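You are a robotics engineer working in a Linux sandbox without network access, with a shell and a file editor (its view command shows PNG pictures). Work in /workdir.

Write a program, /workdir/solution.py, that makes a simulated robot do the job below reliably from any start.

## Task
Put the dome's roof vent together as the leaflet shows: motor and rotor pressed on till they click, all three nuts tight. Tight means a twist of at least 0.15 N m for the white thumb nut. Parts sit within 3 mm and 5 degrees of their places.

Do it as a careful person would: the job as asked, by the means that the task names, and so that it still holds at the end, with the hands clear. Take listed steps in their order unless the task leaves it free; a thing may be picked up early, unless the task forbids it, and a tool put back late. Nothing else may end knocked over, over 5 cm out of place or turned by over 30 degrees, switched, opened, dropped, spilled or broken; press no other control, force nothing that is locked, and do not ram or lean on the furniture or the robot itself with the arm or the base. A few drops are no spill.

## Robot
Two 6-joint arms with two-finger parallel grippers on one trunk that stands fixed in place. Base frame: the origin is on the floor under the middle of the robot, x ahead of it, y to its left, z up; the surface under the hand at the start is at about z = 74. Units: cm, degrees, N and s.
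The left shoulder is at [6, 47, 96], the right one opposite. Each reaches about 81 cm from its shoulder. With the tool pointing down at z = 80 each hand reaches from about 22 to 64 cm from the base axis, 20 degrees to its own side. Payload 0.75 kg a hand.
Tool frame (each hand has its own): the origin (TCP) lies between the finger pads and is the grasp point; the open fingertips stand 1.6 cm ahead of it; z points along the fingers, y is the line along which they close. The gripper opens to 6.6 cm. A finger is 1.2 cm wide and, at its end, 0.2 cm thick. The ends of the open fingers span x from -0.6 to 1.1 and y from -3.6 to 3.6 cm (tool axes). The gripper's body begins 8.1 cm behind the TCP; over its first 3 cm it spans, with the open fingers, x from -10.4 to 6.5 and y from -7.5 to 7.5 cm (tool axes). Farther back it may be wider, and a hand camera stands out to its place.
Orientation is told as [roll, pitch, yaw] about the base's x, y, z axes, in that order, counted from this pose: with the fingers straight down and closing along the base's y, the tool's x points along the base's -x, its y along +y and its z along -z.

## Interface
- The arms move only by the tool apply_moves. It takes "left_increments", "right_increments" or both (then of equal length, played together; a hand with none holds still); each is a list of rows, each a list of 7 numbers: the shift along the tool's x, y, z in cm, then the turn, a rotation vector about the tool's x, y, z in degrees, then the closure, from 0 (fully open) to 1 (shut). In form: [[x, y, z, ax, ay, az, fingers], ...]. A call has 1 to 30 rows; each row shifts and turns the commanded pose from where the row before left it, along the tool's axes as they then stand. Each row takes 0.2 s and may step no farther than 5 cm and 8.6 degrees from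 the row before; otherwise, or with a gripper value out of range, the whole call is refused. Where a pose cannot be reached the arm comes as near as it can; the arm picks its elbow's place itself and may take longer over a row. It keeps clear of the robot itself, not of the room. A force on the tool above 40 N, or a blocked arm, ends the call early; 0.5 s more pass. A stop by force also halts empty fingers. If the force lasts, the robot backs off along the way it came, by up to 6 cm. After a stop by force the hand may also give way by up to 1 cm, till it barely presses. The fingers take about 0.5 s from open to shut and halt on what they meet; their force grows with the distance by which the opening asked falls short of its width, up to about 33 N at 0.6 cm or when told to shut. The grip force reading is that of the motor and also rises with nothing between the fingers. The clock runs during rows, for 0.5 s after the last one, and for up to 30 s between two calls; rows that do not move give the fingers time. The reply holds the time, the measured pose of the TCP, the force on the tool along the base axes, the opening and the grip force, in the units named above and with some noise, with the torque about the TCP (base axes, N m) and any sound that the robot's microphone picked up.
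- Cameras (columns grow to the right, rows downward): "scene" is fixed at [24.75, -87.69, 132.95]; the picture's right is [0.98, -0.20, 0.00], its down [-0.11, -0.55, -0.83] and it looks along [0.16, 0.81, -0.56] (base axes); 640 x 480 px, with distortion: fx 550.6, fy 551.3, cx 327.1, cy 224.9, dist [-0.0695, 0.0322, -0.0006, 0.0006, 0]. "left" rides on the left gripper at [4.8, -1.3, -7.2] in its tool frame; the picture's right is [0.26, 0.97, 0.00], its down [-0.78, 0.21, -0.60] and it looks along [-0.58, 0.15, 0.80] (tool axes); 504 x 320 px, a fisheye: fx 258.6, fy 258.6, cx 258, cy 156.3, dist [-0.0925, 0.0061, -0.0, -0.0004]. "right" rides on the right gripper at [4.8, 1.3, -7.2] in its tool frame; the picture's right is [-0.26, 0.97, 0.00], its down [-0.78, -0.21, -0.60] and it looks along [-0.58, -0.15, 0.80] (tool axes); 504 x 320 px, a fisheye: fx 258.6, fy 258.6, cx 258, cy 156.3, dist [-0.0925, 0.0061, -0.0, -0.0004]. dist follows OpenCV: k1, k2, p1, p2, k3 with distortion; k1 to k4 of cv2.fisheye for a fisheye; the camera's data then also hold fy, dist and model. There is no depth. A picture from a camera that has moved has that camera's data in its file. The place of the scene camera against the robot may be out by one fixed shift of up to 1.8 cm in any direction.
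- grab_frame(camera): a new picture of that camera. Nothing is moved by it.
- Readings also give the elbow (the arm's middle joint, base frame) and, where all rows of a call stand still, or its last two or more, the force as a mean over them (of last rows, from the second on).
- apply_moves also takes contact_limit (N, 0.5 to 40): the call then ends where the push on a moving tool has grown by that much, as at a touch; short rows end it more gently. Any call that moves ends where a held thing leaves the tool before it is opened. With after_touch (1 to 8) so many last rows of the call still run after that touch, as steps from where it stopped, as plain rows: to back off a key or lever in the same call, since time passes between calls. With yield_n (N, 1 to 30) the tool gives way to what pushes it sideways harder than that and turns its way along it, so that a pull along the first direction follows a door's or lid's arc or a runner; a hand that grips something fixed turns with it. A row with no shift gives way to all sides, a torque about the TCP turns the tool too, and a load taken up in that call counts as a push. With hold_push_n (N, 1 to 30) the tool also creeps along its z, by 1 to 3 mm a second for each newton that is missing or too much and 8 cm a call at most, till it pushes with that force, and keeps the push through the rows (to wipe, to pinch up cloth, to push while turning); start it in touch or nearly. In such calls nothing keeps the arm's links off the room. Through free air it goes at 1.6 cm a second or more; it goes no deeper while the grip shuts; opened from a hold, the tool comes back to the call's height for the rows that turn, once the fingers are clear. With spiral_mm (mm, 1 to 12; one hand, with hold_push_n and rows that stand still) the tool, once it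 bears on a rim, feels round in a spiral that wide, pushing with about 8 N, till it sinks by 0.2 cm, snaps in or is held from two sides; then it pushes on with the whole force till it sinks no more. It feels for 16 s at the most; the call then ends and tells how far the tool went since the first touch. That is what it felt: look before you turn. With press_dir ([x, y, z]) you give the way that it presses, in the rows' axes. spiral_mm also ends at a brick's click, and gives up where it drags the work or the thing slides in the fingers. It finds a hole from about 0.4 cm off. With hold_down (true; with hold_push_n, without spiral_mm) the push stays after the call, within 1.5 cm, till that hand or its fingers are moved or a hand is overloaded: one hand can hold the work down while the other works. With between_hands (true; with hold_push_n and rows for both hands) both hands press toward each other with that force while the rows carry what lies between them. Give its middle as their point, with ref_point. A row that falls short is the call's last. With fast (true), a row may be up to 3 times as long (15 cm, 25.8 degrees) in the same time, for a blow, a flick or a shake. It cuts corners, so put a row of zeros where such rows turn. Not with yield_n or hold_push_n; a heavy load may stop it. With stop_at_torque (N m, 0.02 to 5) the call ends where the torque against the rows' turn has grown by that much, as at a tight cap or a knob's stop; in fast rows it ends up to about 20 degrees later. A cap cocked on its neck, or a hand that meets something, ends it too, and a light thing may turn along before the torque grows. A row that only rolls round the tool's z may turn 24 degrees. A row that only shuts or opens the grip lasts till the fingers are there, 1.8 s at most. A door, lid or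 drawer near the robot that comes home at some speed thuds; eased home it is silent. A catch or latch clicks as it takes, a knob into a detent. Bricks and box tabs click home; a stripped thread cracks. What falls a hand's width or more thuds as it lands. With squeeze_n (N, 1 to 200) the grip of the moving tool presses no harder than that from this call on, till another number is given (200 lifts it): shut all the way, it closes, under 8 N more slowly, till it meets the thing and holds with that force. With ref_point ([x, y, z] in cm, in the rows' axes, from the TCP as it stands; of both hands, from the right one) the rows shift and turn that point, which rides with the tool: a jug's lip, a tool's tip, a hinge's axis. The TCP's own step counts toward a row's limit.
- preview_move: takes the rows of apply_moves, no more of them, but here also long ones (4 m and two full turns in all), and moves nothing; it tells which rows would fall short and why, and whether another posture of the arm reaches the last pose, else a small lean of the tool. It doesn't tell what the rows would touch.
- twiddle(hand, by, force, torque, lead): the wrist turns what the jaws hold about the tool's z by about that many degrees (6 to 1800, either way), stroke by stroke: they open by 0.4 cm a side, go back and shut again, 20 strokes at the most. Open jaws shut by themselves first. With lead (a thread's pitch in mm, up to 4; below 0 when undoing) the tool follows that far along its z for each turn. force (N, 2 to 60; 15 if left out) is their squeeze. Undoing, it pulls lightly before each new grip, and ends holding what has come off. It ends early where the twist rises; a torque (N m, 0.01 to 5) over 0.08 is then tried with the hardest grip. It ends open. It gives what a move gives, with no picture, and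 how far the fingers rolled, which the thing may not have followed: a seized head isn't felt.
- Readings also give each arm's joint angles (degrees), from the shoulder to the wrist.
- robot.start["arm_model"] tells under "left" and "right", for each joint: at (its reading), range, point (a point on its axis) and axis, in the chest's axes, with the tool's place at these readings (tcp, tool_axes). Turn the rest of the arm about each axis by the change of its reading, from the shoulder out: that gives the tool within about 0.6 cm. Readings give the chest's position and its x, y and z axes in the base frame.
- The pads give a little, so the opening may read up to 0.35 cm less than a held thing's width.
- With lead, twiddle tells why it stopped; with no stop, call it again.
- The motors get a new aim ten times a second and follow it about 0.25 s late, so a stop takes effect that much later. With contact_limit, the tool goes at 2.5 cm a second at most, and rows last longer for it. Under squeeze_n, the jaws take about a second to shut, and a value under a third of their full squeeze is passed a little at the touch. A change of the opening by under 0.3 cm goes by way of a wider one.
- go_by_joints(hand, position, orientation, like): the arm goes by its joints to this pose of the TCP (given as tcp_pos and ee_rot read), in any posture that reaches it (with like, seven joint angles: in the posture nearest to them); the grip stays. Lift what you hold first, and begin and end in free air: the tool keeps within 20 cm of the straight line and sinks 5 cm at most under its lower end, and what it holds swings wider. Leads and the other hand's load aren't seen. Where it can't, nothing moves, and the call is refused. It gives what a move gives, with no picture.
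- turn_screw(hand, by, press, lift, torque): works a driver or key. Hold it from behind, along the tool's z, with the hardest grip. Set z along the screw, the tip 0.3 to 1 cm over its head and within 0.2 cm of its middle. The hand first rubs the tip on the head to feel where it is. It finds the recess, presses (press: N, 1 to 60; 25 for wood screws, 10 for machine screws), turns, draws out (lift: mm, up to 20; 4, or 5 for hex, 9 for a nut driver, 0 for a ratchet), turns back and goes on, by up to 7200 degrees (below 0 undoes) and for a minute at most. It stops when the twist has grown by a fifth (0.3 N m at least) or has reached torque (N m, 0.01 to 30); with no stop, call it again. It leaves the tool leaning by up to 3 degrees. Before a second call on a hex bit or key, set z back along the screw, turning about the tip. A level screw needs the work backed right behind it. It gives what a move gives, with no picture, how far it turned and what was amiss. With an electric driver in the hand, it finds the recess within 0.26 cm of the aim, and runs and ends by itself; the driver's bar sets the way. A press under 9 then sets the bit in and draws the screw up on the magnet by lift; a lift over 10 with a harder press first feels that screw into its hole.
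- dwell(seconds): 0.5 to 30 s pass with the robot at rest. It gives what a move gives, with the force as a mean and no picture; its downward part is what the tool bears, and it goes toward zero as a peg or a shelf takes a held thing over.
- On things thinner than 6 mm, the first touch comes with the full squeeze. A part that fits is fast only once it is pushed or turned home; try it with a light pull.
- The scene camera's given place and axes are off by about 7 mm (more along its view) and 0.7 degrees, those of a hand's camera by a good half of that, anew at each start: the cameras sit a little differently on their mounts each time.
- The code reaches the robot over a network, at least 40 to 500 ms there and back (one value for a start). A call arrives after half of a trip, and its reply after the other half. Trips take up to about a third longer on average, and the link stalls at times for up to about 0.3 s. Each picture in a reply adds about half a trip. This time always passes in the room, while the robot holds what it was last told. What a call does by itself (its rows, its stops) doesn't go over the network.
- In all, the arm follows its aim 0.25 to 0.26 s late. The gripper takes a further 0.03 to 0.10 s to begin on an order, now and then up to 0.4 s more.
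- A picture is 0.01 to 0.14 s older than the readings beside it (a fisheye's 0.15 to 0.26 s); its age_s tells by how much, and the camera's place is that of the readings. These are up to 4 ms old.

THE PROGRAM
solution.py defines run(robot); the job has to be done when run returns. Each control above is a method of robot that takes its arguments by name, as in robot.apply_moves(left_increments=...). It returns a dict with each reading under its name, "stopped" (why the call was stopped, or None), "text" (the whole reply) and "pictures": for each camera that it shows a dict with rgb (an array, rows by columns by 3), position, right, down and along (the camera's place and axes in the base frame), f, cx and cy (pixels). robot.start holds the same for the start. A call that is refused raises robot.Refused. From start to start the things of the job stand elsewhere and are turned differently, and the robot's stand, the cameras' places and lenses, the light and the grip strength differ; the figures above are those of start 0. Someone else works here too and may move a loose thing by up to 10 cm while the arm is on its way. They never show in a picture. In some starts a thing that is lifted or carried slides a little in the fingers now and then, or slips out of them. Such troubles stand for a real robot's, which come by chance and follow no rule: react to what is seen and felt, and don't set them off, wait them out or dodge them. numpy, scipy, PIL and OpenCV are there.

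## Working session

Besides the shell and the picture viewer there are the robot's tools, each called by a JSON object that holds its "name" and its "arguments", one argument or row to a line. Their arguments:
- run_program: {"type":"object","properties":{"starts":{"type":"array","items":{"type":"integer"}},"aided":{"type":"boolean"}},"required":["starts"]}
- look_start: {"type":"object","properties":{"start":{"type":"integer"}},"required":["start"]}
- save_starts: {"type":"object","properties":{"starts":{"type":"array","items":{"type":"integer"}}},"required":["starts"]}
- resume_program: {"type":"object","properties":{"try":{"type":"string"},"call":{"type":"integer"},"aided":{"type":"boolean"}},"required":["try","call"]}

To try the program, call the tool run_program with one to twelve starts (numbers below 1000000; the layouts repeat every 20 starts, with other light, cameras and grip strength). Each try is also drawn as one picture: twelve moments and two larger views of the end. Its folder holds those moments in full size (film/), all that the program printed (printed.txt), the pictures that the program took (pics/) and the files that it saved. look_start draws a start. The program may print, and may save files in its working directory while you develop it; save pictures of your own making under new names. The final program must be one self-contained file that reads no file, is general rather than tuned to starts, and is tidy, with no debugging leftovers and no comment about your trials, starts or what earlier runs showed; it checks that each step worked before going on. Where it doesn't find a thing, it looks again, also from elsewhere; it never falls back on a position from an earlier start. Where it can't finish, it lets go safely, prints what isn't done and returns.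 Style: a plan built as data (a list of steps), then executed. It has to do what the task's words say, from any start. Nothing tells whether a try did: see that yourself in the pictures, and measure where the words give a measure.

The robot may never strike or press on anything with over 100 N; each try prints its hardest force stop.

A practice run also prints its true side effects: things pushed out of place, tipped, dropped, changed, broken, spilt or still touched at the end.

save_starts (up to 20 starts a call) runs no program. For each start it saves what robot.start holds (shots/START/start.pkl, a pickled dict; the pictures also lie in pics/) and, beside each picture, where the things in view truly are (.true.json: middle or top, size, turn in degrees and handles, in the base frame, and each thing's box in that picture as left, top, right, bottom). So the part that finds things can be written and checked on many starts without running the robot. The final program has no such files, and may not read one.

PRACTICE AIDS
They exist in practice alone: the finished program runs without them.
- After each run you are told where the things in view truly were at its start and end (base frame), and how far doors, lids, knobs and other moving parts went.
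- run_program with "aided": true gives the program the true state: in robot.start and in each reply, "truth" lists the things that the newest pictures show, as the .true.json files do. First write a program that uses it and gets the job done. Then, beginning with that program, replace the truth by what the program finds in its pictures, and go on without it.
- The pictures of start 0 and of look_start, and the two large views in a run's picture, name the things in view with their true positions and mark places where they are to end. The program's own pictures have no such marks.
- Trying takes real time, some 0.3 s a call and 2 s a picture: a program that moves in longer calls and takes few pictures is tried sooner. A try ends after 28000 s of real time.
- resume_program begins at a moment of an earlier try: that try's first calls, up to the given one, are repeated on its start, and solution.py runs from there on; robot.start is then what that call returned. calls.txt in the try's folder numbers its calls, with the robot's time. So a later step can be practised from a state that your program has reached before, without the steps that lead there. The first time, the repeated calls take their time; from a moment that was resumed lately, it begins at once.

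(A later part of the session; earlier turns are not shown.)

```bash
cd /workdir && wc src/*.py && cat src/f_job.py
```

```text
  102   359  3009 src/a_geometry.py
   56   337  2936 src/b_picture.py
  206  1355 10937 src/c_fit.py
  277  1983 14975 src/d_parts.py
  283  1701 14785 src/e_hand.py
  703  3969 33857 src/f_job.py
 1627  9704 80499 total
# ---------------------------------------------------------------- the job

VIEWS = {  # where each hand looks over the bench from: x, y, height above it, yaw
    "right": [(29, -22, 26, 15), (28, -6, 23, 30), (28, -36, 22, 15), (40, -30, 24, 15), (40, -10, 22, 30),
              (26, -14, 16, 40), (32, -1, 18, 60), (36, -22, 16, -10)],
    "left": [(28, 8, 24, -15), (40, 12, 20, -20)],
}
RESTS = {"right": (30, -36, 24, 20), "left": (27, 28, 23, -45)}
WORKING_REACH = {"right": 55.5, "left": 77.0}  # from a shoulder to the middle of the vent
THREAD_PITCH, THREAD_TURNS, STROKE = 0.1, 6, 330
# Twists on a nut in N m as read, which takes in the wrist's friction and lies well above what the nut keeps.
SLACK, FIRM, TIGHT = 0.13, 0.24, 0.42


def station(x, y, height, yaw):
    return pose([x, y, TABLE + height], hand_axes(yaw))


def pinch(part, place, yaw, tilt):
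    """The tool's pose for gripping a part that stands at place."""
    lean = swing(UP, place[:3, 2]) if lean_of(place) > 5 else np.eye(3)
    fingertips = pose(turn([0, 0, yaw]) @ part.hold, hand_axes(yaw, tilt))
    return pose(place[:3, 3], lean) @ fingertips @ FROM_TIPS


class Job:
    """What is known of the bench, and the moves that put the vent together on it.

    `vent` is the shape of what has been built, `site` its pose and `home` the pose in which it was built;
    `loose` lists the parts that lie about, each with its pose, and `spots` all places where one has been seen.
    `turned` tells for each stud how far its nut has been turned, and `tight` which ones are done.
    """

    def __init__(self, robot):
        self.right = Hand(robot, "right", [])
        self.left = Hand(robot, "left", self.right.pair)
        self.vent, self.site, self.site_from_left = HOUSING.shape, None, None
        self.wanted, self.loose, self.spots = [HOOD, SCREEN, ROTOR, MOTOR, NUT], [], []
        self.brought, self.turned, self.tight = None, {}, []
        self.home, self.pressing = None, None

    @property
    def topped(self):
        return HOOD not in self.wanted

    # getting about

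    def crowding(self, points, margin, but=None):
        """How deep points lie under the tops of the things that stand within margin of them."""
        depth = 0.0
        for part, place in self.loose + [(HOUSING, self.site)] * (self.site is not None):
            near = norm(points[:, :2] - place[:2, 3]) < part.radius + margin
            if near.any() and (but is None or apart(place, but) > part.radius):
                depth = max(depth, place[2, 3] + part.height + margin - points[near, 2].min())
        return depth

    def travel(self, hand, target):
        """Takes a hand to a pose, over whatever stands on the way."""
        path, bulk = [hand.tool] + between(hand.tool, target, 2.8, 7), hand.bulk(max(hand.width, hand.opening))
        lacks = [max(self.crowding(points, 2.0), TABLE + 4.5 - points[:, 2].min()) for points in (apply(tool, bulk) for tool in path)]
        order = np.arange(len(path))
        lifts = np.max(lacks - 2.0 * np.abs(order - order[:, None]), 1)
        hand.move(*[shifted(tool, lift * UP) for tool, lift in zip(path, lifts)], target)
        if hand.adrift:
            hand.anchor()

    def rest(self, hand):
        if apart(hand.tool, station(*RESTS[hand.side])) > 3:
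            self.travel(hand, station(*RESTS[hand.side]))

    def make_room_for(self, hand):
        self.rest(self.left if hand is self.right else self.right)

    # looking for things

    def views(self, hands):
        """Pictures of the bench from one place after another."""
        for hand in hands:
            self.make_room_for(hand)
            if not hand.load:
                hand.opening = FULL_WIDTH
            for view in VIEWS[hand.side]:
                self.travel(hand, station(*view))
                yield hand.look()

    def notice(self, picture):
        """Notes where a picture shows loose parts."""
        for part in self.wanted:
            for place in (upright(fit.place) for fit in sightings(picture, part)):
                larger = [(kind, where) for kind, where in self.loose + [(HOUSING, self.site)] if kind.radius > part.radius + 2]
                if all(apart(place, where) > kind.radius for kind, where in larger):
                    self.forget(part, place)
                    self.loose.append((part, place))
                    self.spots += [place] * all(apart(place, spot) > 2 for spot in self.spots)

    def forget(self, part, place):
        self.loose = [(kind, where) for kind, where in self.loose
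                      if kind is not part or (part is NUT and apart(where, place) > 2.5)]

    def find_vent(self):
        """Finds the housing, with what is on it, and looks at it from close above."""
        if self.site is not None and (self.overlook() or (self.brought is HOOD and not self.topped)):
            return
        vent = replace(HOUSING, shape=WITH_HOOD if self.topped else self.vent)
        for picture in self.views([self.right]):
            spots = [spot - HOOD.seat * UP for spot in hints(picture, HOOD, HOOD.seat, 2)] if self.topped else []
            for fit in sightings(picture, vent, spots):
                self.site = self.numbered(upright(fit.place))
                if self.overlook():
                    return
        raise Trouble("the housing was not found")

    def numbered(self, site):
        """A pose of the housing, turned by thirds so that each stud keeps its number; at first 0 is the one in front."""
        change = bearing(site[:3, 0]) - (self.front(site) if self.site is None else bearing(self.site[:3, 0]))
        return site @ pose(rotation=turn([0, 0, wrap(change, 120) - change]))

    def front(self, site):
        """The direction, from the vent's middle, that lies towards the right arm and away from the left."""
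        return (self.left.facing(site) + self.right.facing(site) - 180) / 2

    def fit_vent(self, sight, spread, reach, pivot=np.zeros(3)):
        """Fits the vent near where it stood; with the hood on, it may have swung about a pivot."""
        fit = track(sight, upright(self.site), spread, reach)
        if self.topped and (fit.score < 0.78 or fit.share("hole") < 0.55):
            swings = (pose(pivot, turn([0, 0, angle])) @ pose(-pivot) for angle in range(-45, 46, 5))
            fit = best(track(sight, upright(self.site) @ swung, spread, reach) for swung in swings)
        return fit

    def overlook(self):
        """Measures the vent from above and levels the right hand on it; tells whether it was there."""
        hand = self.right
        self.make_room_for(hand)
        yaw = hand.facing(self.site)
        above = (pose(self.site[:3, 3] + 16 * UP - back * heading(yaw), hand_axes(yaw)) for back in range(4, 30))
        self.travel(hand, next(filter(hand.reaches, above)))
        sight = Sight(hand.look(), self.vent)
        fit = self.fit_vent(sight, [2, 2, 1, 3, 3, 4], 40)
        if fit.score > HOUSING.least:
            self.site = hand.level(Fit([sight], fit.place, [2, 2, 1, 3, 3, 4]).place)
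        return fit.score > HOUSING.least

    def seek(self, part):
        """Where a part of this kind lies."""
        def known():
            return [place for kind, place in self.loose if kind is part]
        if not known():
            for picture in self.views([self.right, self.left]):
                self.notice(picture)
                if known():
                    break
            else:
                raise Trouble(f"no {part.name} was found")
        return min(known(), key=lambda place: norm(place[:3, 3] - self.right.arm.shoulder))

    def survey(self):
        self.find_vent()
        for picture in self.views([self.right]):
            self.notice(picture)
            if len(self.loose) >= len(self.wanted) + len(STUDS) - 1:
                break

    # picking up and putting down

    def approach(self, hand, part, place):
        """The cost, yaw and tilt of a hand's best way to grip a part."""
        bulk, ways = hand.bulk(part.opening), [(np.inf, 0, 0)]
        for aside in range(-75, 76, 15):
            yaw = hand.facing(place) + aside
            for tilt in range(0, 50, 2):
                tool = pinch(part, place, yaw, tilt)
                if hand.reaches(tool):
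                    crowding = sum(min(self.crowding(apply(tool, bulk), margin, place), 1) for margin in (-0.8, 0, 0.6))
                    ways.append((tilt + 0.05 * abs(aside) + 10 * crowding, yaw, tilt))
                    break
        return min(ways)

    def fetch(self, part):
        """Gets a part into the right hand; one that lies too far off is first put nearer."""
        for _ in range(5):
            place = self.seek(part)
            cost, _, tilt = self.approach(self.right, part, place)
            direct = cost < np.inf and tilt <= part.most_tilt
            hand = self.right if direct else min(self.right, self.left, key=lambda hand: self.approach(hand, part, place))
            if self.take(hand, part, place):
                if direct:
                    return
                self.put_down(hand)
        raise Trouble(f"the {part.name} was not where it had been seen")

    def take(self, hand, part, place):
        """Grips a part that was seen at a place; tells whether it was still there."""
        cost, yaw, tilt = self.approach(hand, part, place)
        self.forget(part, place)
        if cost == np.inf:
            raise Trouble(f"the {part.name} lies out of reach")
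        self.make_room_for(hand)
        hand.opening = FULL_WIDTH
        self.travel(hand, shifted(pinch(part, place, yaw, tilt), turn([0, 0, yaw]) @ [-2, -part.hold[1], 6]))
        picture = hand.look()
        place = next((fit.place for fit in sightings(picture, part, near=[place[:3, 3]]) if apart(fit.place, place) < 3), None)
        if place is None:
            self.notice(picture)
            return False
        self.forget(part, place)
        while tilt < 50 and not hand.reaches(pinch(part, place, yaw, tilt)):
            tilt += 1
        hand.opening = part.opening
        self.travel(hand, shifted(pinch(part, place, yaw, tilt), 2.2 * UP))
        for lift, within in ((2.2, 0.25), (0, 0.1), (0, 0.1)):
            hand.settle(shifted(pinch(part, place, yaw, tilt), lift * UP), within, 1.5 * within)
            fit = track(Sight(hand.look(), part.shape), place, part.spread(0.6, 0.5), 16, tries=5)
            if fit.score < 0.8 * part.least or apart(fit.place, place) > 1:
                raise Trouble(f"the {part.name} was lost from sight as the hand came down")
            place = fit.place
            miss = hand.miss(pinch(part, place, yaw, tilt))
            if norm(miss[:2]) < 0.2 and abs(miss[2]) < 0.25:
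                break
        hand.grip(0)
        if abs(hand.width - part.width) > min(0.35, 0.6 * part.width):
            raise Trouble(f"the fingers did not close on the {part.name}")
        hand.load, hand.grasp = part, inverse(hand.tool) @ place
        self.check_load(hand, hand.look())
        return True

    def check_load(self, hand, picture):
        """Measures how the part sits in the fingers now; gives its pose."""
        part, sight = hand.load, Sight(picture, hand.load.shape, covers=[(HOUSING.shape, self.site)])
        fit = Fit([sight], hand.tool @ hand.grasp, part.spread(0.15, 1), (4, 3, 2, 2))
        slid = track(sight, hand.tool @ hand.grasp, part.spread(0.6, 6), 24, (10, 7, 5, 3, 2, 2), 12 if part is SCREEN else 1)
        if slid.score > fit.score + 0.08 and (slid.score > 0.6 or fit.score < 0.4):
            fit = slid
        if fit.score < 0.4:
            raise Trouble(f"the {part.name} was not seen to sit well in the fingers")
        hand.grasp = inverse(hand.tool) @ fit.place
        return fit.place

    def holding_at(self, hand, position, yaw):
        """The tool's pose, turned to yaw, in which its load stands upright at a position."""
        axes = hand.grasp[:3, :3].T
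        return pose(position, turn([0, 0, yaw + 90 - bearing(axes[:, 1])])) @ inverse(hand.grasp)

    def put_down(self, hand):
        """Stands the held part on a free spot that the right hand reaches well."""
        part, bulk = hand.load, hand.bulk(hand.load.opening)

        def cost(place):
            tool = self.holding_at(hand, place[:3, 3], hand.facing(place))
            again = shifted(pinch(part, place, self.right.facing(place), part.most_tilt), 2 * heading(self.right.facing(place)))
            crowding = sum(min(self.crowding(apply(tool, bulk), margin), 1) for margin in (-0.8, 0, 1, 2))
            awkward = not hand.reaches(tool) or hand.arm.solve(tool, hand.joints)[4] < 25
            return 1000 * awkward + 100 * (not self.right.reaches(again)) + 50 * crowding + apart(place, hand.tool)
        spots = [spot[:2, 3] for spot in self.spots]
        place = min((pose([*(one + share * (other - one)), TABLE]) for one in spots for other in spots for share in (0.25, 0.5)), key=cost)
        tool = self.holding_at(hand, place[:3, 3], hand.facing(place))
        self.travel(hand, shifted(tool, 2 * UP))
        hand.settle(shifted(tool, 1.0 * UP), 0.3, 0.3)
        self.touch_down(hand)
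        place = upright(hand.tool @ hand.grasp)
        self.let_go(hand, 5)
        self.loose.append((part, place))

    def touch_down(self, hand):
        """Lowers a hand until something bears it."""
        for _ in range(8):
            before = hand.tool[2, 3]
            hand.bear(7)
            if before - hand.tool[2, 3] < 0.15:
                return

    def let_go(self, hand, lift):
        """Opens the fingers a little where they are, and draws them off."""
        hand.bear(0)
        hand.grip(min(hand.width + 1.4, FULL_WIDTH))
        hand.move(shifted(hand.tool, 2 * UP), shifted(hand.tool, lift * UP), step=1.5)

    def draw_nearer(self):
        """Slides the vent by its nearest stud if it stands too far from an arm to be worked on."""
        hand = self.right

        def at(stud):
            place = upright(self.site @ pose(stud + (NUT.seat - 0.35) * UP))
            return pinch(NUT, place, hand.facing(place), 0)
        for _ in range(3):
            way = np.zeros(3)
            for arm in hand.pair * 3:
                out = (self.site[:3, 3] + way - arm.arm.shoulder) * [1, 1, 0]
                way -= max(norm(out) - WORKING_REACH[arm.side], 0) * unit(out)
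            if norm(way) < 2:
                return
            near = min(STUDS, key=lambda stud: hand.overreach(at(stud)))
            self.make_room_for(hand)
            hand.opening = NUT.opening
            self.travel(hand, shifted(at(near), 3 * UP))
            self.see_vent(hand.look())
            hand.settle(at(near), 0.15)
            hand.grip(0)
            hand.move(shifted(hand.tool, way + 0.15 * UP), step=0.3, free=False)
< truncated lines 307-383 >
...         if sits[2, 3] < part.entry - 0.5 * depth and norm(sits[:2, 3] - spot[:2]) < 0.25:
                hand.caught = True
                return
            hand.move(self.over(spot, part.entry + 1.0, yaw), step=1)
        raise Trouble(f"the {part.name} did not go in")

    def between_studs(self):
        """The right hand's yaw at which its fingers open between the studs."""
        facing = self.right.facing(self.site)
        return facing + wrap(bearing(self.site[:3, 0]) + 30 - facing, 120)

    def sits(self, part):
        """Looks for a part on the middle of the vent; gives its pose in the vent's frame, or None."""
        if part is HOOD:
            self.stand_by()
            return self.side_view(pose(HOOD.seat * UP))
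        hand, yaw = self.right, self.between_studs()
        hand.opening = FULL_WIDTH
        self.travel(hand, pose(self.site[:3, 3] + 12 * UP - 1.5 * heading(yaw), hand_axes(yaw)))
        picture = hand.look()
        self.see_vent(picture, (part, self.site @ pose(part.seat * UP)))
        sight = Sight(picture, part.shape, covers=[(HOUSING.shape, self.site)])
        seats = spun(self.site @ pose(part.seat * UP), part.period)
        fit = best(Fit([sight], seat, [0.02, 0.02, 0.1, 0.3, 0.3, 10 if part.period else 0.1], (4, 3, 2, 2)) for seat in seats)
        least = 0.4 if part is MOTOR else 0.5
        if fit.score < least:
            fit = recognise(sight, apply(self.site, part.entry * UP), part.period)
        there = fit.score > least and (part is not MOTOR or shows_shaft(sight, fit.place))
        return inverse(self.site) @ fit.place if there else None

    def press_home(self, top):
        """Presses on the middle of the vent with the fingertips till it clicks."""
        hand, yaw = self.right, self.between_studs()

        def fingertips(z):
            return pose(apply(self.site, z * UP), hand_axes(yaw)) @ FROM_TIPS
        hand.opening = 1.1
        hand.settle(fingertips(top + 1.6), 0.15, 0.3)
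        hand.settle(fingertips(top + 0.6), 0.08)
        hand.trim(fingertips(top), hand.miss(fingertips(top))[2], free=False)
        self.bear_till_click()
        hand.move(hand.tool, shifted(hand.tool, 4 * UP), step=1.5)

    def bear_till_click(self):
        for force in (8, 12, 16, 20, 24, 28):
            if self.right.clicks <= 0 and self.right.force[2] < 32:
                self.right.bear(force)

    def set_on(self, part):
        """Brings a part to the middle of the vent, pushes it down into place and lets go."""
        hand = self.right
        if not hand.load:
            self.draw_nearer()
            self.fetch(part)
        yaw = hand.facing(self.site) + 25 if part is HOOD else self.between_studs()
        self.brought, hand.clicks = part, 0
        self.travel(hand, self.over(np.zeros(3), STUD_TOP + 2, yaw))
        if part is HOOD:
            self.stand_by()
        self.insert(np.zeros(3), yaw, 0.25 if part is MOTOR else 0.6)
        self.touch_down(hand)
        if part is MOTOR:
            self.bear_till_click()
        self.let_go(hand, 5)

    def mount(self, part, top, built):
        """Puts a part on the middle of the vent; one with a top to press on is pressed till it clicks."""
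        def centred():
            return sits is not None and norm(sits[:2, 3]) < 0.3 and lean_of(sits) < 4 and sits[2, 3] < part.entry - 0.2
        sits = self.sits(part) if self.brought is part else None
        if not centred():
            if sits is not None:
                self.take(self.right, part, self.site @ sits)
            self.set_on(part)
            sits = self.sits(part)
        if top and centred() and self.right.clicks <= 0:
            self.press_home(sits[2, 3] + top)
            sits = self.sits(part)
        if not centred() or abs(sits[2, 3] - part.seat) > 0.35:
            raise Trouble(f"the {part.name} was not seen in its seat")
        if top and self.right.clicks <= 0:
            raise Trouble(f"the {part.name} did not click")
        self.vent, self.home = built, self.site
        self.wanted.remove(part)

    # nuts

    def stroke_start(self, stud):
        """The hand's yaw over a stud from which the wrist can roll farthest clockwise."""
        return self.right.facing(self.site @ pose(STUDS[stud])) + STROKE / 2

    def nut_place(self, stud):
        """Where the nut on a stud should be after the turns it has had."""
        height = NUT.seat + THREAD_PITCH * max(THREAD_TURNS - self.turned[stud] / 360, 0)
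        return upright(self.site @ pose(STUDS[stud] + height * UP))

    def see_nut(self, stud):
        """Measures the vent; gives the pose, in its frame, of the nut on this stud, or None."""
        picture = self.right.look()
        self.see_vent(picture, (NUT, self.nut_place(stud)), pivot=STUDS[stud])
        fit = track(Sight(picture, NUT.shape), self.nut_place(stud), [0.03, 0.03, 0.3, 1, 1, 0.1], 4)
        return inverse(self.site) @ fit.place if fit.score > 0.4 else None

    def find_nut(self, stud):
        """Brings the empty hand over a stud; gives the pose, in the vent's frame, of the nut on it, or None."""
        hand = self.right
        hand.opening = NUT.opening
        self.travel(hand, shifted(pinch(NUT, self.nut_place(stud), self.stroke_start(stud) - STROKE / 2, 0), 3 * UP))
        return self.see_nut(stud)

    def start_nut(self, stud):
        """Sets a nut on a stud, unless one is there, and gives it its first turn; ends with a fresh grip on it."""
        hand = self.right
        self.present(stud)
        if stud not in self.turned or self.find_nut(stud) is None:
            self.fetch(NUT)
            self.travel(hand, self.over(STUDS[stud], STUD_TOP + 3, self.stroke_start(stud) - STROKE / 2))
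            hand.roll(-STROKE / 2 - hand.joints[5])
            self.turned[stud] = 0
            self.insert(STUDS[stud], self.stroke_start(stud), 0.28)
            self.stroke(stud)
        self.grip_nut(stud)

    def hold_down(self, stud):
        """Holds the vent to the bench with the left fingertips, across the hood from a stud and clear of the right hand."""
        hand = self.left
        if self.pressing is not None:
            if hand.command is not self.pressing:
                hand.send(between(hand.command, self.pressing, 0.5, 2)[:-1] + [self.pressing])
            return
        if self.sits(HOOD) is None:
            raise Trouble("the vent was not seen from the side")
        across = unit(self.site[:3, :3] @ STUDS[stud])
        spot = self.site_from_left[:3, 3] - 5.7 * heading(bearing(across)) + (NUT.seat + 0.7) * UP
        yaws = np.linspace(bearing(across), bearing(spot - hand.arm.shoulder), 20)
        tool = min((pose(spot, hand_axes(yaw, 64)) @ FROM_TIPS for yaw in yaws), key=lambda tool: max(hand.overreach(tool), -1))
        if not hand.reaches(tool):
            raise Trouble("the vent stands out of the left hand's reach")
        hand.opening = 0
        self.travel(hand, shifted(tool, 4 * UP))
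        hand.settle(shifted(tool, 1.2 * UP), 0.4, 0.4)
        wrist = pose(-WRIST_LENGTH * UP)
        for nod in range(3, 13, 2):
            target = tool @ wrist @ pose(rotation=turn([0, nod, 0])) @ inverse(wrist)
            hand.move(target, step=0.4, free=False)
            if hand.miss(target)[2] < -1.5:
                self.pressing = hand.command
                return
        raise Trouble("the left fingertips did not come to rest on the hood")

    def lift_off(self):
        """Takes the left fingertips off the hood."""
        if self.pressing is not None:
            self.pressing = None
            self.left.move(shifted(self.left.tool, 4 * UP), step=1)

    def clasp(self, part, place):
        """Shuts the right hand on a part that sits on the vent."""
        hand = self.right
        hand.grip(0)
        if abs(hand.width - part.width) > 0.3:
            raise Trouble(f"the fingers did not close on the {part.name}")
        hand.load, hand.grasp, hand.caught = part, inverse(hand.tool) @ place, True
        hand.grasp[1, 3] = 0

    def grip_nut(self, stud):
        """Takes a fresh grip on the nut on a stud, with the wrist rolled back; gives the height at which the nut was seen."""
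        hand = self.right
        if hand.load:
            hand.bear(0)
            hand.grip(NUT.opening)
        elif apart(hand.tool, self.nut_place(stud)) > 2:
            self.find_nut(stud)
        hand.roll(-STROKE / 2 - hand.joints[5])
        for _ in range(4):
            nut = self.see_nut(stud)
            if nut is None:
                raise Trouble("the nut was not seen on its stud")
            target = pinch(NUT, self.nut_place(stud), self.stroke_start(stud), 0)
            far = norm(hand.miss(target)[:3]) > 0.7
            hand.settle(target, 0.15, 0.2)
            if not far:
                break
        self.clasp(NUT, self.nut_place(stud))
        return nut[2, 3]

    def stroke(self, stud):
        """Turns the held nut as far as the wrist goes, slowly near the thread's end; tells whether it ran freely."""
        hand, first, turns = self.right, self.right.joints[5], self.turned[stud] / 360
        hand.bear(2 if 0.5 < turns < THREAD_TURNS + 1 else 7)
        free = hand.roll(STROKE / 2 - first, 23.5 if turns < THREAD_TURNS - 1.2 else 10, stop_at_torque=FIRM)
        self.turned[stud] += hand.joints[5] - first
        return free and hand.twist < SLACK

    def wring(self, stud):
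        """Turns the held nut on slowly, as far as one grip keeps its hold; gives the highest twist that it stood."""
        hand, twists = self.right, [0.0]
        hand.bear(4)
        while len(twists) <= 4 and twists[-1] < TIGHT:
            hand.roll(14, 1.5)
            self.turned[stud] += 14
            twists.append(hand.twist)
        return max(twists)

    def tighten(self, stud):
        """Screws a nut down till it has stood a firm twist in three grips, or in two if one reached the full measure."""
        if not self.right.load:
            self.start_nut(stud)
        free, proofs, heights = True, 0, []
        for _ in range(THREAD_TURNS + 12):
            if self.pressing is not None or not free or self.turned[stud] / 360 > THREAD_TURNS - 1.6:
                self.hold_down(stud)
            twist = 0.0 if free else self.wring(stud)
            proofs += (twist > FIRM) + (twist > TIGHT)
            free = twist < SLACK and self.stroke(stud)
            heights.append(self.grip_nut(stud))
            if proofs >= 3 and min(heights[-3:]) < NUT.seat + 0.25:
                self.tight.append(stud)
                self.vent = self.vent.carrying(NUT.shape, STUDS[stud] + NUT.seat * UP)
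                return
            self.present(stud, 2)
            if not self.right.load:
                self.grip_nut(stud)
        raise Trouble("the nut did not come tight on the hood")

    def present(self, stud, leeway=1.5):
        """Turns a stud to the front, where the right hand works on it while the left holds the vent."""
        self.place_vent(self.front(self.home) - bearing(STUDS[stud]), leeway)

    def restore(self):
        self.place_vent(bearing(self.home[:3, 0]), 0.7)

    def place_vent(self, yaw, leeway):
        """Turns and slides the vent by the hood's knob till it stands at home with this yaw."""
        hand = self.right

        def knob(lift):
            place = upright(self.site @ pose((HOOD.seat + lift) * UP))
            return pinch(HOOD, place, hand.facing(place) - spin / 2, 0)
        for _ in range(4):
            spin = wrap(yaw - bearing(self.site[:3, 0]))
            if abs(spin) < 20 * leeway and apart(self.site, self.home) < 1.5 + leeway:
                return
            self.lift_off()
            if hand.load:
                self.let_go(hand, 3)
            self.make_room_for(hand)
            self.draw_nearer()
            hand.roll(spin / 2 - hand.joints[5])
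            hand.opening = FULL_WIDTH
            self.travel(hand, knob(3))
            for lift in (2, 0):
                self.see_vent(hand.look())
                hand.settle(knob(lift), 0.2, 0.2)
            self.clasp(HOOD, self.site @ pose(HOOD.seat * UP))
            hand.bear(0)
            hand.roll(-spin, 8)
            if apart(self.site, self.home) > 1.2:
                hand.move(shifted(hand.tool, gap(self.home, self.site)[:3] * [1, 1, 0]), step=0.4, free=False)
            self.site = upright(hand.tool @ hand.grasp) @ pose(-HOOD.seat * UP)
            self.let_go(hand, 4)
            self.find_vent()
        raise Trouble("the vent did not turn with the hand")

    # when things go wrong

    def recover(self):
        """Leaves both hands empty and above everything; a load that does not come along freely is let go of."""
        self.lift_off()
        for hand in (self.left, self.right):
            if hand.load and not hand.caught:
                hand.caught = True
                hand.move(shifted(hand.tool, 3 * UP), step=0.5)
            elif hand.load or hand.tool[2, 3] < TABLE + 12:
                self.let_go(hand, 5)
        for hand in (self.left, self.right):
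            if abs(hand.joints[5]) > 90:
                self.make_room_for(hand)
                hand.roll(-hand.joints[5])
            if hand.load:
                self.make_room_for(hand)
                self.put_down(hand)

    def withdraw(self):
        self.recover()
        self.rest(self.left)
        self.rest(self.right)


PLAN = [
    ("find the housing and the parts", Job.survey, ()),
    ("press the motor into its cup till it clicks", Job.mount, (MOTOR, MOTOR_TOP, WITH_MOTOR)),
    ("press the rotor onto the shaft till it clicks", Job.mount, (ROTOR, HUB_TOP, WITH_ROTOR)),
    ("set the screen on its ledge", Job.mount, (SCREEN, None, WITH_SCREEN)),
    ("set the hood on the studs", Job.mount, (HOOD, None, WITH_HOOD)),
    ("start the first nut", Job.start_nut, (0,)),
    ("tighten the first nut", Job.tighten, (0,)),
    ("start the second nut", Job.start_nut, (1,)),
    ("tighten the second nut", Job.tighten, (1,)),
    ("start the third nut", Job.start_nut, (2,)),
    ("tighten the third nut", Job.tighten, (2,)),
    ("turn the vent back to how it stood", Job.restore, ()),
    ("take the hands clear", Job.withdraw, ()),
]
ATTEMPTS = 6


def carry_out(job, name, action, arguments):
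    """Tries a step until it has worked; tells whether it did."""
    for attempt in range(ATTEMPTS):
        try:
            if attempt:
                job.recover()
                job.find_vent()
            action(job, *arguments)
            return True
        except Trouble as trouble:
            print(f"{name}: {trouble}")
    return False


def run(robot):
    job = Job(robot)
    for index, step in enumerate(PLAN):
        if not carry_out(job, *step):
            print("Not done: " + "; ".join(name for name, _, _ in PLAN[index:]))
            carry_out(job, *PLAN[-1])
            return
    print("The vent is put together.")
```

```bash
cd /workdir && cat src/d_parts.py
```

```text
# ---------------------------------------------------------------- the parts (cm, origin under the middle)

FLANGE_TOP, CUP_FLOOR, CUP_TOP, LEDGE, RIM_TOP, POST_TOP, STUD_TOP = 0.7, 0.8, 1.7, 3.4, 4.2, 6.24, 7.5
MOTOR_TOP, SHAFT_TOP, HUB_TOP, SCREEN_TOP, PLATE_TOP, KNOB_TOP, NUT_TOP = 2.43, 3.5, 1.93, 2.73, 0.38, 2.02, 1.65
STUDS = [6.8 * heading(angle) for angle in (0, 120, 240)]


def housing_shape():
    shape = Shape().ring(8.21, FLANGE_TOP, 1, count=96, name="flange").ring(5.61, LEDGE, 1, side=1)
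    shape.ring(4.757, RIM_TOP, -1, count=72).ring(5.057, RIM_TOP, 1, count=72)
    shape.ring(2.018, CUP_TOP, 1, count=36, name="cup").ring(1.56, CUP_TOP, -1, side=-1, count=24)
    shape.solid(4.79, 5.03, 0, RIM_TOP).solid(4.8, 5.6, LEDGE - 0.3, LEDGE)
    shape.solid(1.68, 1.95, 0, CUP_TOP).solid(4.8, 8.2, 0, FLANGE_TOP)
    for stud in STUDS:
        shape.wall(0.703, 1.2, POST_TOP - 0.5, at=stud, count=10, name="post")
        shape.ring(0.66, POST_TOP, 1, at=stud, count=14, name="post")
        shape.solid(0, 0.68, 0, POST_TOP, stud).solid(0, 0.25, 0, STUD_TOP, stud)
        for side in (1, -1):
            offset = 0.31 * side * np.cross(UP, unit(stud)) + 0.67 * UP
            shape.line(2.3 * unit(stud) + offset, 4.4 * unit(stud) + offset, -side, name="spoke")
    return shape


def motor_shape():
    shape = Shape().ring(1.49, MOTOR_TOP, name="top").ring(1.535, 0, side=1, count=24, foot=True)
    shape.ring(1.6, 2.02, side=1, name="band").ring(1.6, 1.235, side=1, name="band")
    return shape.wall(1.6, 0.4, 2.0).solid(0, 1.45, 0, MOTOR_TOP).solid(0, 0.17, 0, SHAFT_TOP)


def rotor_shape():
    shape = Shape().ring(1.187, HUB_TOP, count=32, name="hub").solid(0, 1.15, 0, HUB_TOP)
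    for angle in range(0, 360, 72):
        root_low, tip_low, tip_high, root_high = np.array(
            [[2, -1.19, 0.19], [4.067, -1.666, 0.18], [4.067, 1.666, 0.87], [2, 1.19, 0.84]]) @ turn([0, 0, angle]).T
        shape.line(root_low, tip_low).line(tip_low, tip_high, count=7).line(tip_high, root_high)
    return shape


def screen_shape():
    inner, outer, foot = 5.18, 5.557, 0.06
    shape = Shape().ring(outer, SCREEN_TOP, count=96).ring(inner, SCREEN_TOP, count=96)
    shape.ring(outer, foot, -1, side=1, count=96).ring(inner, foot, 1, side=-1, count=96)
    return shape.solid(inner, outer, foot, SCREEN_TOP)


def hood_shape():
    shape = Shape().ring(8.215, PLATE_TOP, 1, count=96, name="plate").ring(2.08, KNOB_TOP, -1)
    shape.solid(0, 2.66, 0, KNOB_TOP).solid(0, 8.2, 0, PLATE_TOP)
    for angle in range(0, 360, 30):
        for radius, half, shade, count in ((5.475, 1.1, -1, 4), (3.03, 0.5, 1, 2)):
            middle, across = radius * heading(angle) + 0.435 * UP, half * heading(angle + 90)
            shape.line(middle - across, middle + across, shade, count)
        for side in (1, -1):
            along, offset = heading(angle + 15), 0.1 * side * heading(angle + 105) + 0.435 * UP
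            shape.line(3.4 * along + offset, 5.4 * along + offset, -side, count=3)
    for stud in STUDS:
        shape.ring(0.33, PLATE_TOP, -1, at=stud, count=12, name="hole")
    return shape


def nut_shape():
    shape = Shape().ring(1.258, NUT_TOP).ring(0.319, NUT_TOP, -1, count=16, name="hole")
    shape.ring(1.258, 0.7, side=1, count=32, foot=True).wall(1.28, 0.8, 1.55, count=4).solid(0, 1.25, 0.7, NUT_TOP)
    shape.ring(0.82, 0, side=1, count=28, name="stem", foot=True).ring(0.319, 0, -1, count=16, name="hole")
    return shape.wall(0.84, 0.05, 0.65, count=4, name="stem").solid(0, 0.82, 0, 0.7)


@dataclass(eq=False)
class Part:
    """A kind of part: its looks, how it is held and where it goes on the housing."""
    name: str
    shape: Shape
    radius: float
    height: float
    mark: tuple            # the ring by which it is spotted: radius, z, blur, colour weights, sidedness, contrast
    paint: tuple           # a ring on which its colour stands out: radius, z, colour weights, contrast
    leans: tuple           # the angles from upright at which it may come to rest
    least: float           # the lowest score of a fit that counts as seeing it
    period: float = 0.0    # the turn after which it looks the same, 0 if it is round
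    opening: float = 6.6   # of the fingers as they come down on it
    width: float = 0.0     # of the fingers when they hold it
    hold: tuple = (0, 0, 0)  # where the fingers grip it: ahead of, left of and above its origin
    most_tilt: float = 0.0  # of the hand that fits it
    entry: float = 0.0     # height at which it first meets what it goes on
    seat: float = 0.0      # height at which it belongs
    cover: Shape = None    # what it hides of other things, if that is more than its shape does

    def __post_init__(self):
        self.cover = self.cover or self.shape

    @property
    def small(self):
        return self.radius < 2

    def middle(self, place):
        return apply(place, self.height / 2 * UP)

    def spread(self, shift, angle):
        """The likely error of its pose, for a fit."""
        return [shift, shift, shift, angle, angle, 2 * angle if self.period else 0.1]


LIGHT, ORANGE = np.ones(3) / 3, np.array([1.0, 0.0, -1.0])
HOUSING = Part("housing", housing_shape(), 8.2, 8.3, (8.2, 0.7, 0.2, LIGHT, 1, 0.03), (7.5, 0.7, LIGHT, 0.2),
               leans=(0,), least=0.56, period=120)
MOTOR = Part("motor", motor_shape(), 1.6, SHAFT_TOP, (1.5, 2.4, 0.12, LIGHT, 2, 0.015), (1.6, 1.63, -ORANGE, 0.2),
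             leans=(0, 30, 60, 90, 120, 150), least=0.6,
             opening=5.5, width=3.06, hold=(0.0, 0, 1.8), most_tilt=10, entry=CUP_TOP, seat=CUP_FLOOR)
ROTOR = Part("rotor", rotor_shape(), 4.4, HUB_TOP, (4.2, 0.5, 0.9, ORANGE, 1, 0.15), (3.0, 0.5, ORANGE, 0.6),
             leans=(0, 15, 30, 45), least=0.6, period=72,
             opening=5.0, width=2.24, hold=(0.0, 0, 1.5), most_tilt=10, entry=CUP_FLOOR + SHAFT_TOP, seat=3.3,
             cover=Shape().solid(0, 4.3, 0.2, 0.8).solid(0, 1.2, 0, HUB_TOP))
SCREEN = Part("screen", screen_shape(), 5.6, SCREEN_TOP, (5.4, 1.4, 0.3, LIGHT, 2, 0.03), (5.37, 2.6, -LIGHT, 0.1),
              leans=(0, 10, 20, 30, 45), least=0.64,
              opening=3.0, width=0.32, hold=(0.0, -5.37, 1.9), most_tilt=12, entry=RIM_TOP, seat=LEDGE)
HOOD = Part("hood", hood_shape(), 8.2, KNOB_TOP, (5.5, 0.44, 0.3, -ORANGE, 1, 0.05), (4.3, 0.44, -ORANGE, 0.25),
            leans=(0, 12, 25), least=0.55, period=120,
            opening=6.6, width=5.25, hold=(0.0, 0, 1.3), most_tilt=42, entry=STUD_TOP, seat=POST_TOP)
NUT = Part("nut", nut_shape(), 1.3, NUT_TOP, (1.26, 1.65, 0.12, LIGHT, 1, 0.03), (0.9, 1.2, LIGHT, 0.1),
           leans=(0, 30, 60, 90, 120, 150, 180), least=0.72,
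           opening=4.5, width=2.33, hold=(-0.1, 0, 1.1), most_tilt=2, entry=STUD_TOP, seat=POST_TOP + PLATE_TOP)

WITH_MOTOR = HOUSING.shape.carrying(MOTOR.shape, MOTOR.seat * UP)
WITH_ROTOR = HOUSING.shape.carrying(ROTOR.cover, ROTOR.seat * UP)
WITH_SCREEN = WITH_ROTOR.carrying(SCREEN.shape, SCREEN.seat * UP)
WITH_HOOD = WITH_SCREEN.carrying(HOOD.shape, HOOD.seat * UP)


# ---------------------------------------------------------------- finding parts

TABLE = 74.0
CELL = 0.2
CLEAR = 0.87  # a score that leaves no doubt
SCATTER = np.vstack([np.zeros(6), np.random.default_rng(0).normal(size=(63, 6))])
BENCH = np.stack(np.meshgrid(np.arange(18, 68, CELL), np.arange(-54, 26, CELL), [TABLE]), -1)[:, :, 0]
WORKTOP = (BENCH[..., 0] < 60) & (BENCH[..., 1] > -48)  # the part of it in front of the leaflet and the other things


def hints(picture, part, lift, count):
    """The spots on the bench, or lift above it, where the picture looks most like the part's ring."""
    radius, z, blur, tint, sidedness, faint = part.mark
    pixels = picture.project(apply(inverse(picture.camera), BENCH + (lift + z) * UP))
    flat = cv2.GaussianBlur(np.log(sample(picture.smooth, pixels) + 25) @ tint, (0, 0), blur / CELL)
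    along_y, along_x = np.gradient(flat * blur / CELL)
    slope = along_x + 1j * along_y
    field = (slope / np.hypot(np.abs(slope), faint)) ** sidedness * picture.shows(pixels)
    steps = CELL * np.arange(-int(1.5 * radius / CELL), int(1.5 * radius / CELL) + 1)
    inward = -steps - 1j * steps[:, None]
    ring = np.exp(-0.5 * ((np.abs(inward) - radius) / (0.08 + 0.025 * radius)) ** 2)
    kernel = ring * np.exp(1j * sidedness * np.angle(inward)) / ring.sum()
    score = sum(cv2.filter2D(half(field), -1, half(kernel), borderType=cv2.BORDER_CONSTANT) for half in (np.real, np.imag))
    score, spots = score * WORKTOP, []
    while len(spots) < count and score.max() > 0.25:
        spots.append(BENCH[np.unravel_index(score.argmax(), score.shape)])
        score[norm(BENCH - spots[-1]) < max(2.0, 0.5 * radius)] = 0
    return [spot + lift * UP for spot in spots]


def best(fits):
    """The best of some fits; holes count extra, as they alone tell the hood's like-looking turns apart."""
    return max(fits, key=lambda fit: fit.score + 0.3 * fit.share("hole"))


def spun(place, period):
    """A pose turned in small steps through all the ways that look different."""
    return [place @ pose(rotation=turn([0, 0, yaw])) for yaw in np.arange(-period / 2, period / 2, 5)] or [place]


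def track(sight, guess, spread, reach, reaches=(6, 4, 3, 2, 2), tries=1):
    """The best fit within reach pixels of a guess; while that is poor, more starts are tried all over the spread."""
    fits = []
    for draw in SCATTER[:tries] * spread:
        start = guess @ pose(draw[:3], turn(draw[3:]))
        fits += [Fit([sight], place, spread, reaches, guess) for place in (start, sweep(sight, start, reach)[1])]
        if best(fits).score > CLEAR:
            break
    return best(fits)


def recognise(sight, spot, period):
    """The best fit of an upright shape near a spot, whichever way it is turned."""
    eye = sight.camera[:3, 3]

    def centred(place, reach):
        score, place = sweep(sight, place, reach)
        ray = place[:3, 3] - eye
        return score, shifted(place, ray * (spot[2] - place[2, 3]) / min(ray[2], -1))
    _, middle = centred(pose(spot), 12)
    if period:
        turned = (centred(place, 4) for place in spun(pose(spot), period) + spun(middle, period))
        starts = [place for _, place in sorted(turned, key=lambda found: -found[0])[:8]]
    else:
        starts = [pose(spot), middle] + [shifted(middle, 0.011 * norm(spot - eye) * heading(way)) for way in range(0, 360, 60)]
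    return best(Fit([sight], start, [2, 2, 0.3, 0.7, 0.7, 10 if period else 0.1]) for start in starts)


def tinges(sight, place, radius, z, angles=range(0, 360, 15)):
    """The colours, as logarithms, round a ring about a part's axis."""
    points = apply(inverse(sight.camera) @ place, [radius * heading(angle) + z * UP for angle in angles])
    return np.log(sample(sight.picture.smooth, sight.picture.project(points)) + 25)


def shows_shaft(sight, place):
    """Whether a dark shaft stands out from the top of a motor supposed to be at a place."""
    shaft = np.concatenate([tinges(sight, place, 0.1, z) for z in np.linspace(MOTOR_TOP, SHAFT_TOP, 4)[:-1]])
    return np.max((tinges(sight, place, 1.05, MOTOR_TOP).mean(0) - shaft) @ LIGHT) > 0.25


def convincing(sight, part, fit):
    """Whether a fit shows the part itself and not something like it."""
    def tinge(radius, z):
        return np.median(tinges(sight, fit.place, radius, z), 0)
    eye = apply(inverse(fit.place), sight.camera[:3, 3])
    if fit.score < part.least or norm(eye) > 52 or fit.count < min(0.5 * sight.shape.outline(eye)[-1].sum(), 70):
        return False
    if part is MOTOR:
        top = tinges(sight, fit.place, 1.05, MOTOR_TOP)
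        band = tinges(sight, fit.place, 1.6, 1.63, bearing(eye) + np.linspace(-35, 35, 9))
        plain = np.abs(top - np.roll(top, 2, 0)).mean()
        blue = np.median((tinge(2.6, 0) - band) @ ORANGE) > 0.25 and np.median((top.mean(0) - band) @ ORANGE) > 0.2
        return abs(top.mean(0) @ ORANGE) < 0.4 and (plain < 0.2 if blue else plain < 0.11 and fit.share("top") > 0.6)
    if part is ROTOR:
        return (tinge(0.7, HUB_TOP) - tinge(5.5, 0)) @ ORANGE > 0.15
    if part is SCREEN:
        wall = tinge(5.37, SCREEN_TOP / 2)
        return (tinge(7.5, 0) - wall) @ LIGHT > 0.03 and (tinge(3.3, 0) - wall) @ LIGHT > -0.1
    if part is NUT:
        return fit.share("hole") > 0.6 and (tinge(0.8, NUT_TOP) - tinge(0, NUT_TOP)) @ LIGHT > 0.12
    return True


def sightings(picture, part, near=()):
    """Fits of all parts of a kind that stand upright in a picture, the clearest first."""
    sight, found = Sight(picture, part.shape), []
    fits = [recognise(sight, spot, part.period) for spot in [*near, *hints(picture, part, 0, 10 if part.small else 3)]]
    if part.radius > 5:
        fits = [track(sight, fit.place, part.spread(0.5, 2), 8, tries=8) for fit in fits if fit.score > 0.45]
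    for fit in sorted(fits, key=lambda fit: -fit.score):
        if convincing(sight, part, fit) and all(apart(fit.place, other.place) > 2 for other in found):
            found.append(fit)
    return found if part is NUT else found[:1]


def rummage(sight, part, middle):
    """The best fit of a part that lies any way up with its middle near a point."""
    starts, foot = [], pose(-part.height / 2 * UP)
    for lean in part.leans:
        ways = max(round(np.sin(np.radians(lean)) * (15 if part.small else 24)), 1)
        for way in np.arange(ways) * 360 / ways:
            starts += [sweep(sight, place @ foot, 20) for place in spun(pose(middle, turn(lean * heading(way))), part.period)]
    starts.sort(key=lambda found: -found[0])
    fit = best(Fit([sight], start, part.spread(0.4 if part.small else 1.5, 10), (8, 6, 4, 3, 2, 2)) for _, start in starts[:30])
    if part.small and lean_of(fit.place) < 30:
        level = recognise(sight, part.middle(fit.place) + foot[:3, 3], part.period)
        return level if level.score > fit.score - 0.15 else fit
    return fit


def plausible(sight, part, fit):
    """Whether a fit, at whatever lean, may well show the part."""
    radius, z, tint, contrast = part.paint
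    ground = np.log(np.median(sight.picture.smooth[sight.picture.usable > 0], 0) + 25)
    shows = np.quantile((tinges(sight, fit.place, radius, z) - ground) @ tint, 0.8) > contrast
    return shows and fit.score > 0.85 * part.least and fit.count > 55 and norm(fit.place[:3, 3] - sight.camera[:3, 3]) < 38


def leads(sights, part, lifts):
    """The poses in which a fallen part may lie, on the bench or lifted off it by so much, the likeliest first."""
    fits, places = [], []
    for sight in sights:
        spots = (spot for lift in lifts for spot in hints(sight.picture, part, lift, 8 if part.small else 2))
        fits += [fit for fit in (rummage(sight, part, part.middle(pose(spot))) for spot in spots) if plausible(sight, part, fit)]
    for fit in sorted(fits, key=lambda fit: -fit.score):
        places += [fit.place] * all(apart(fit.place, other) > 2 for other in places)
    return places
```

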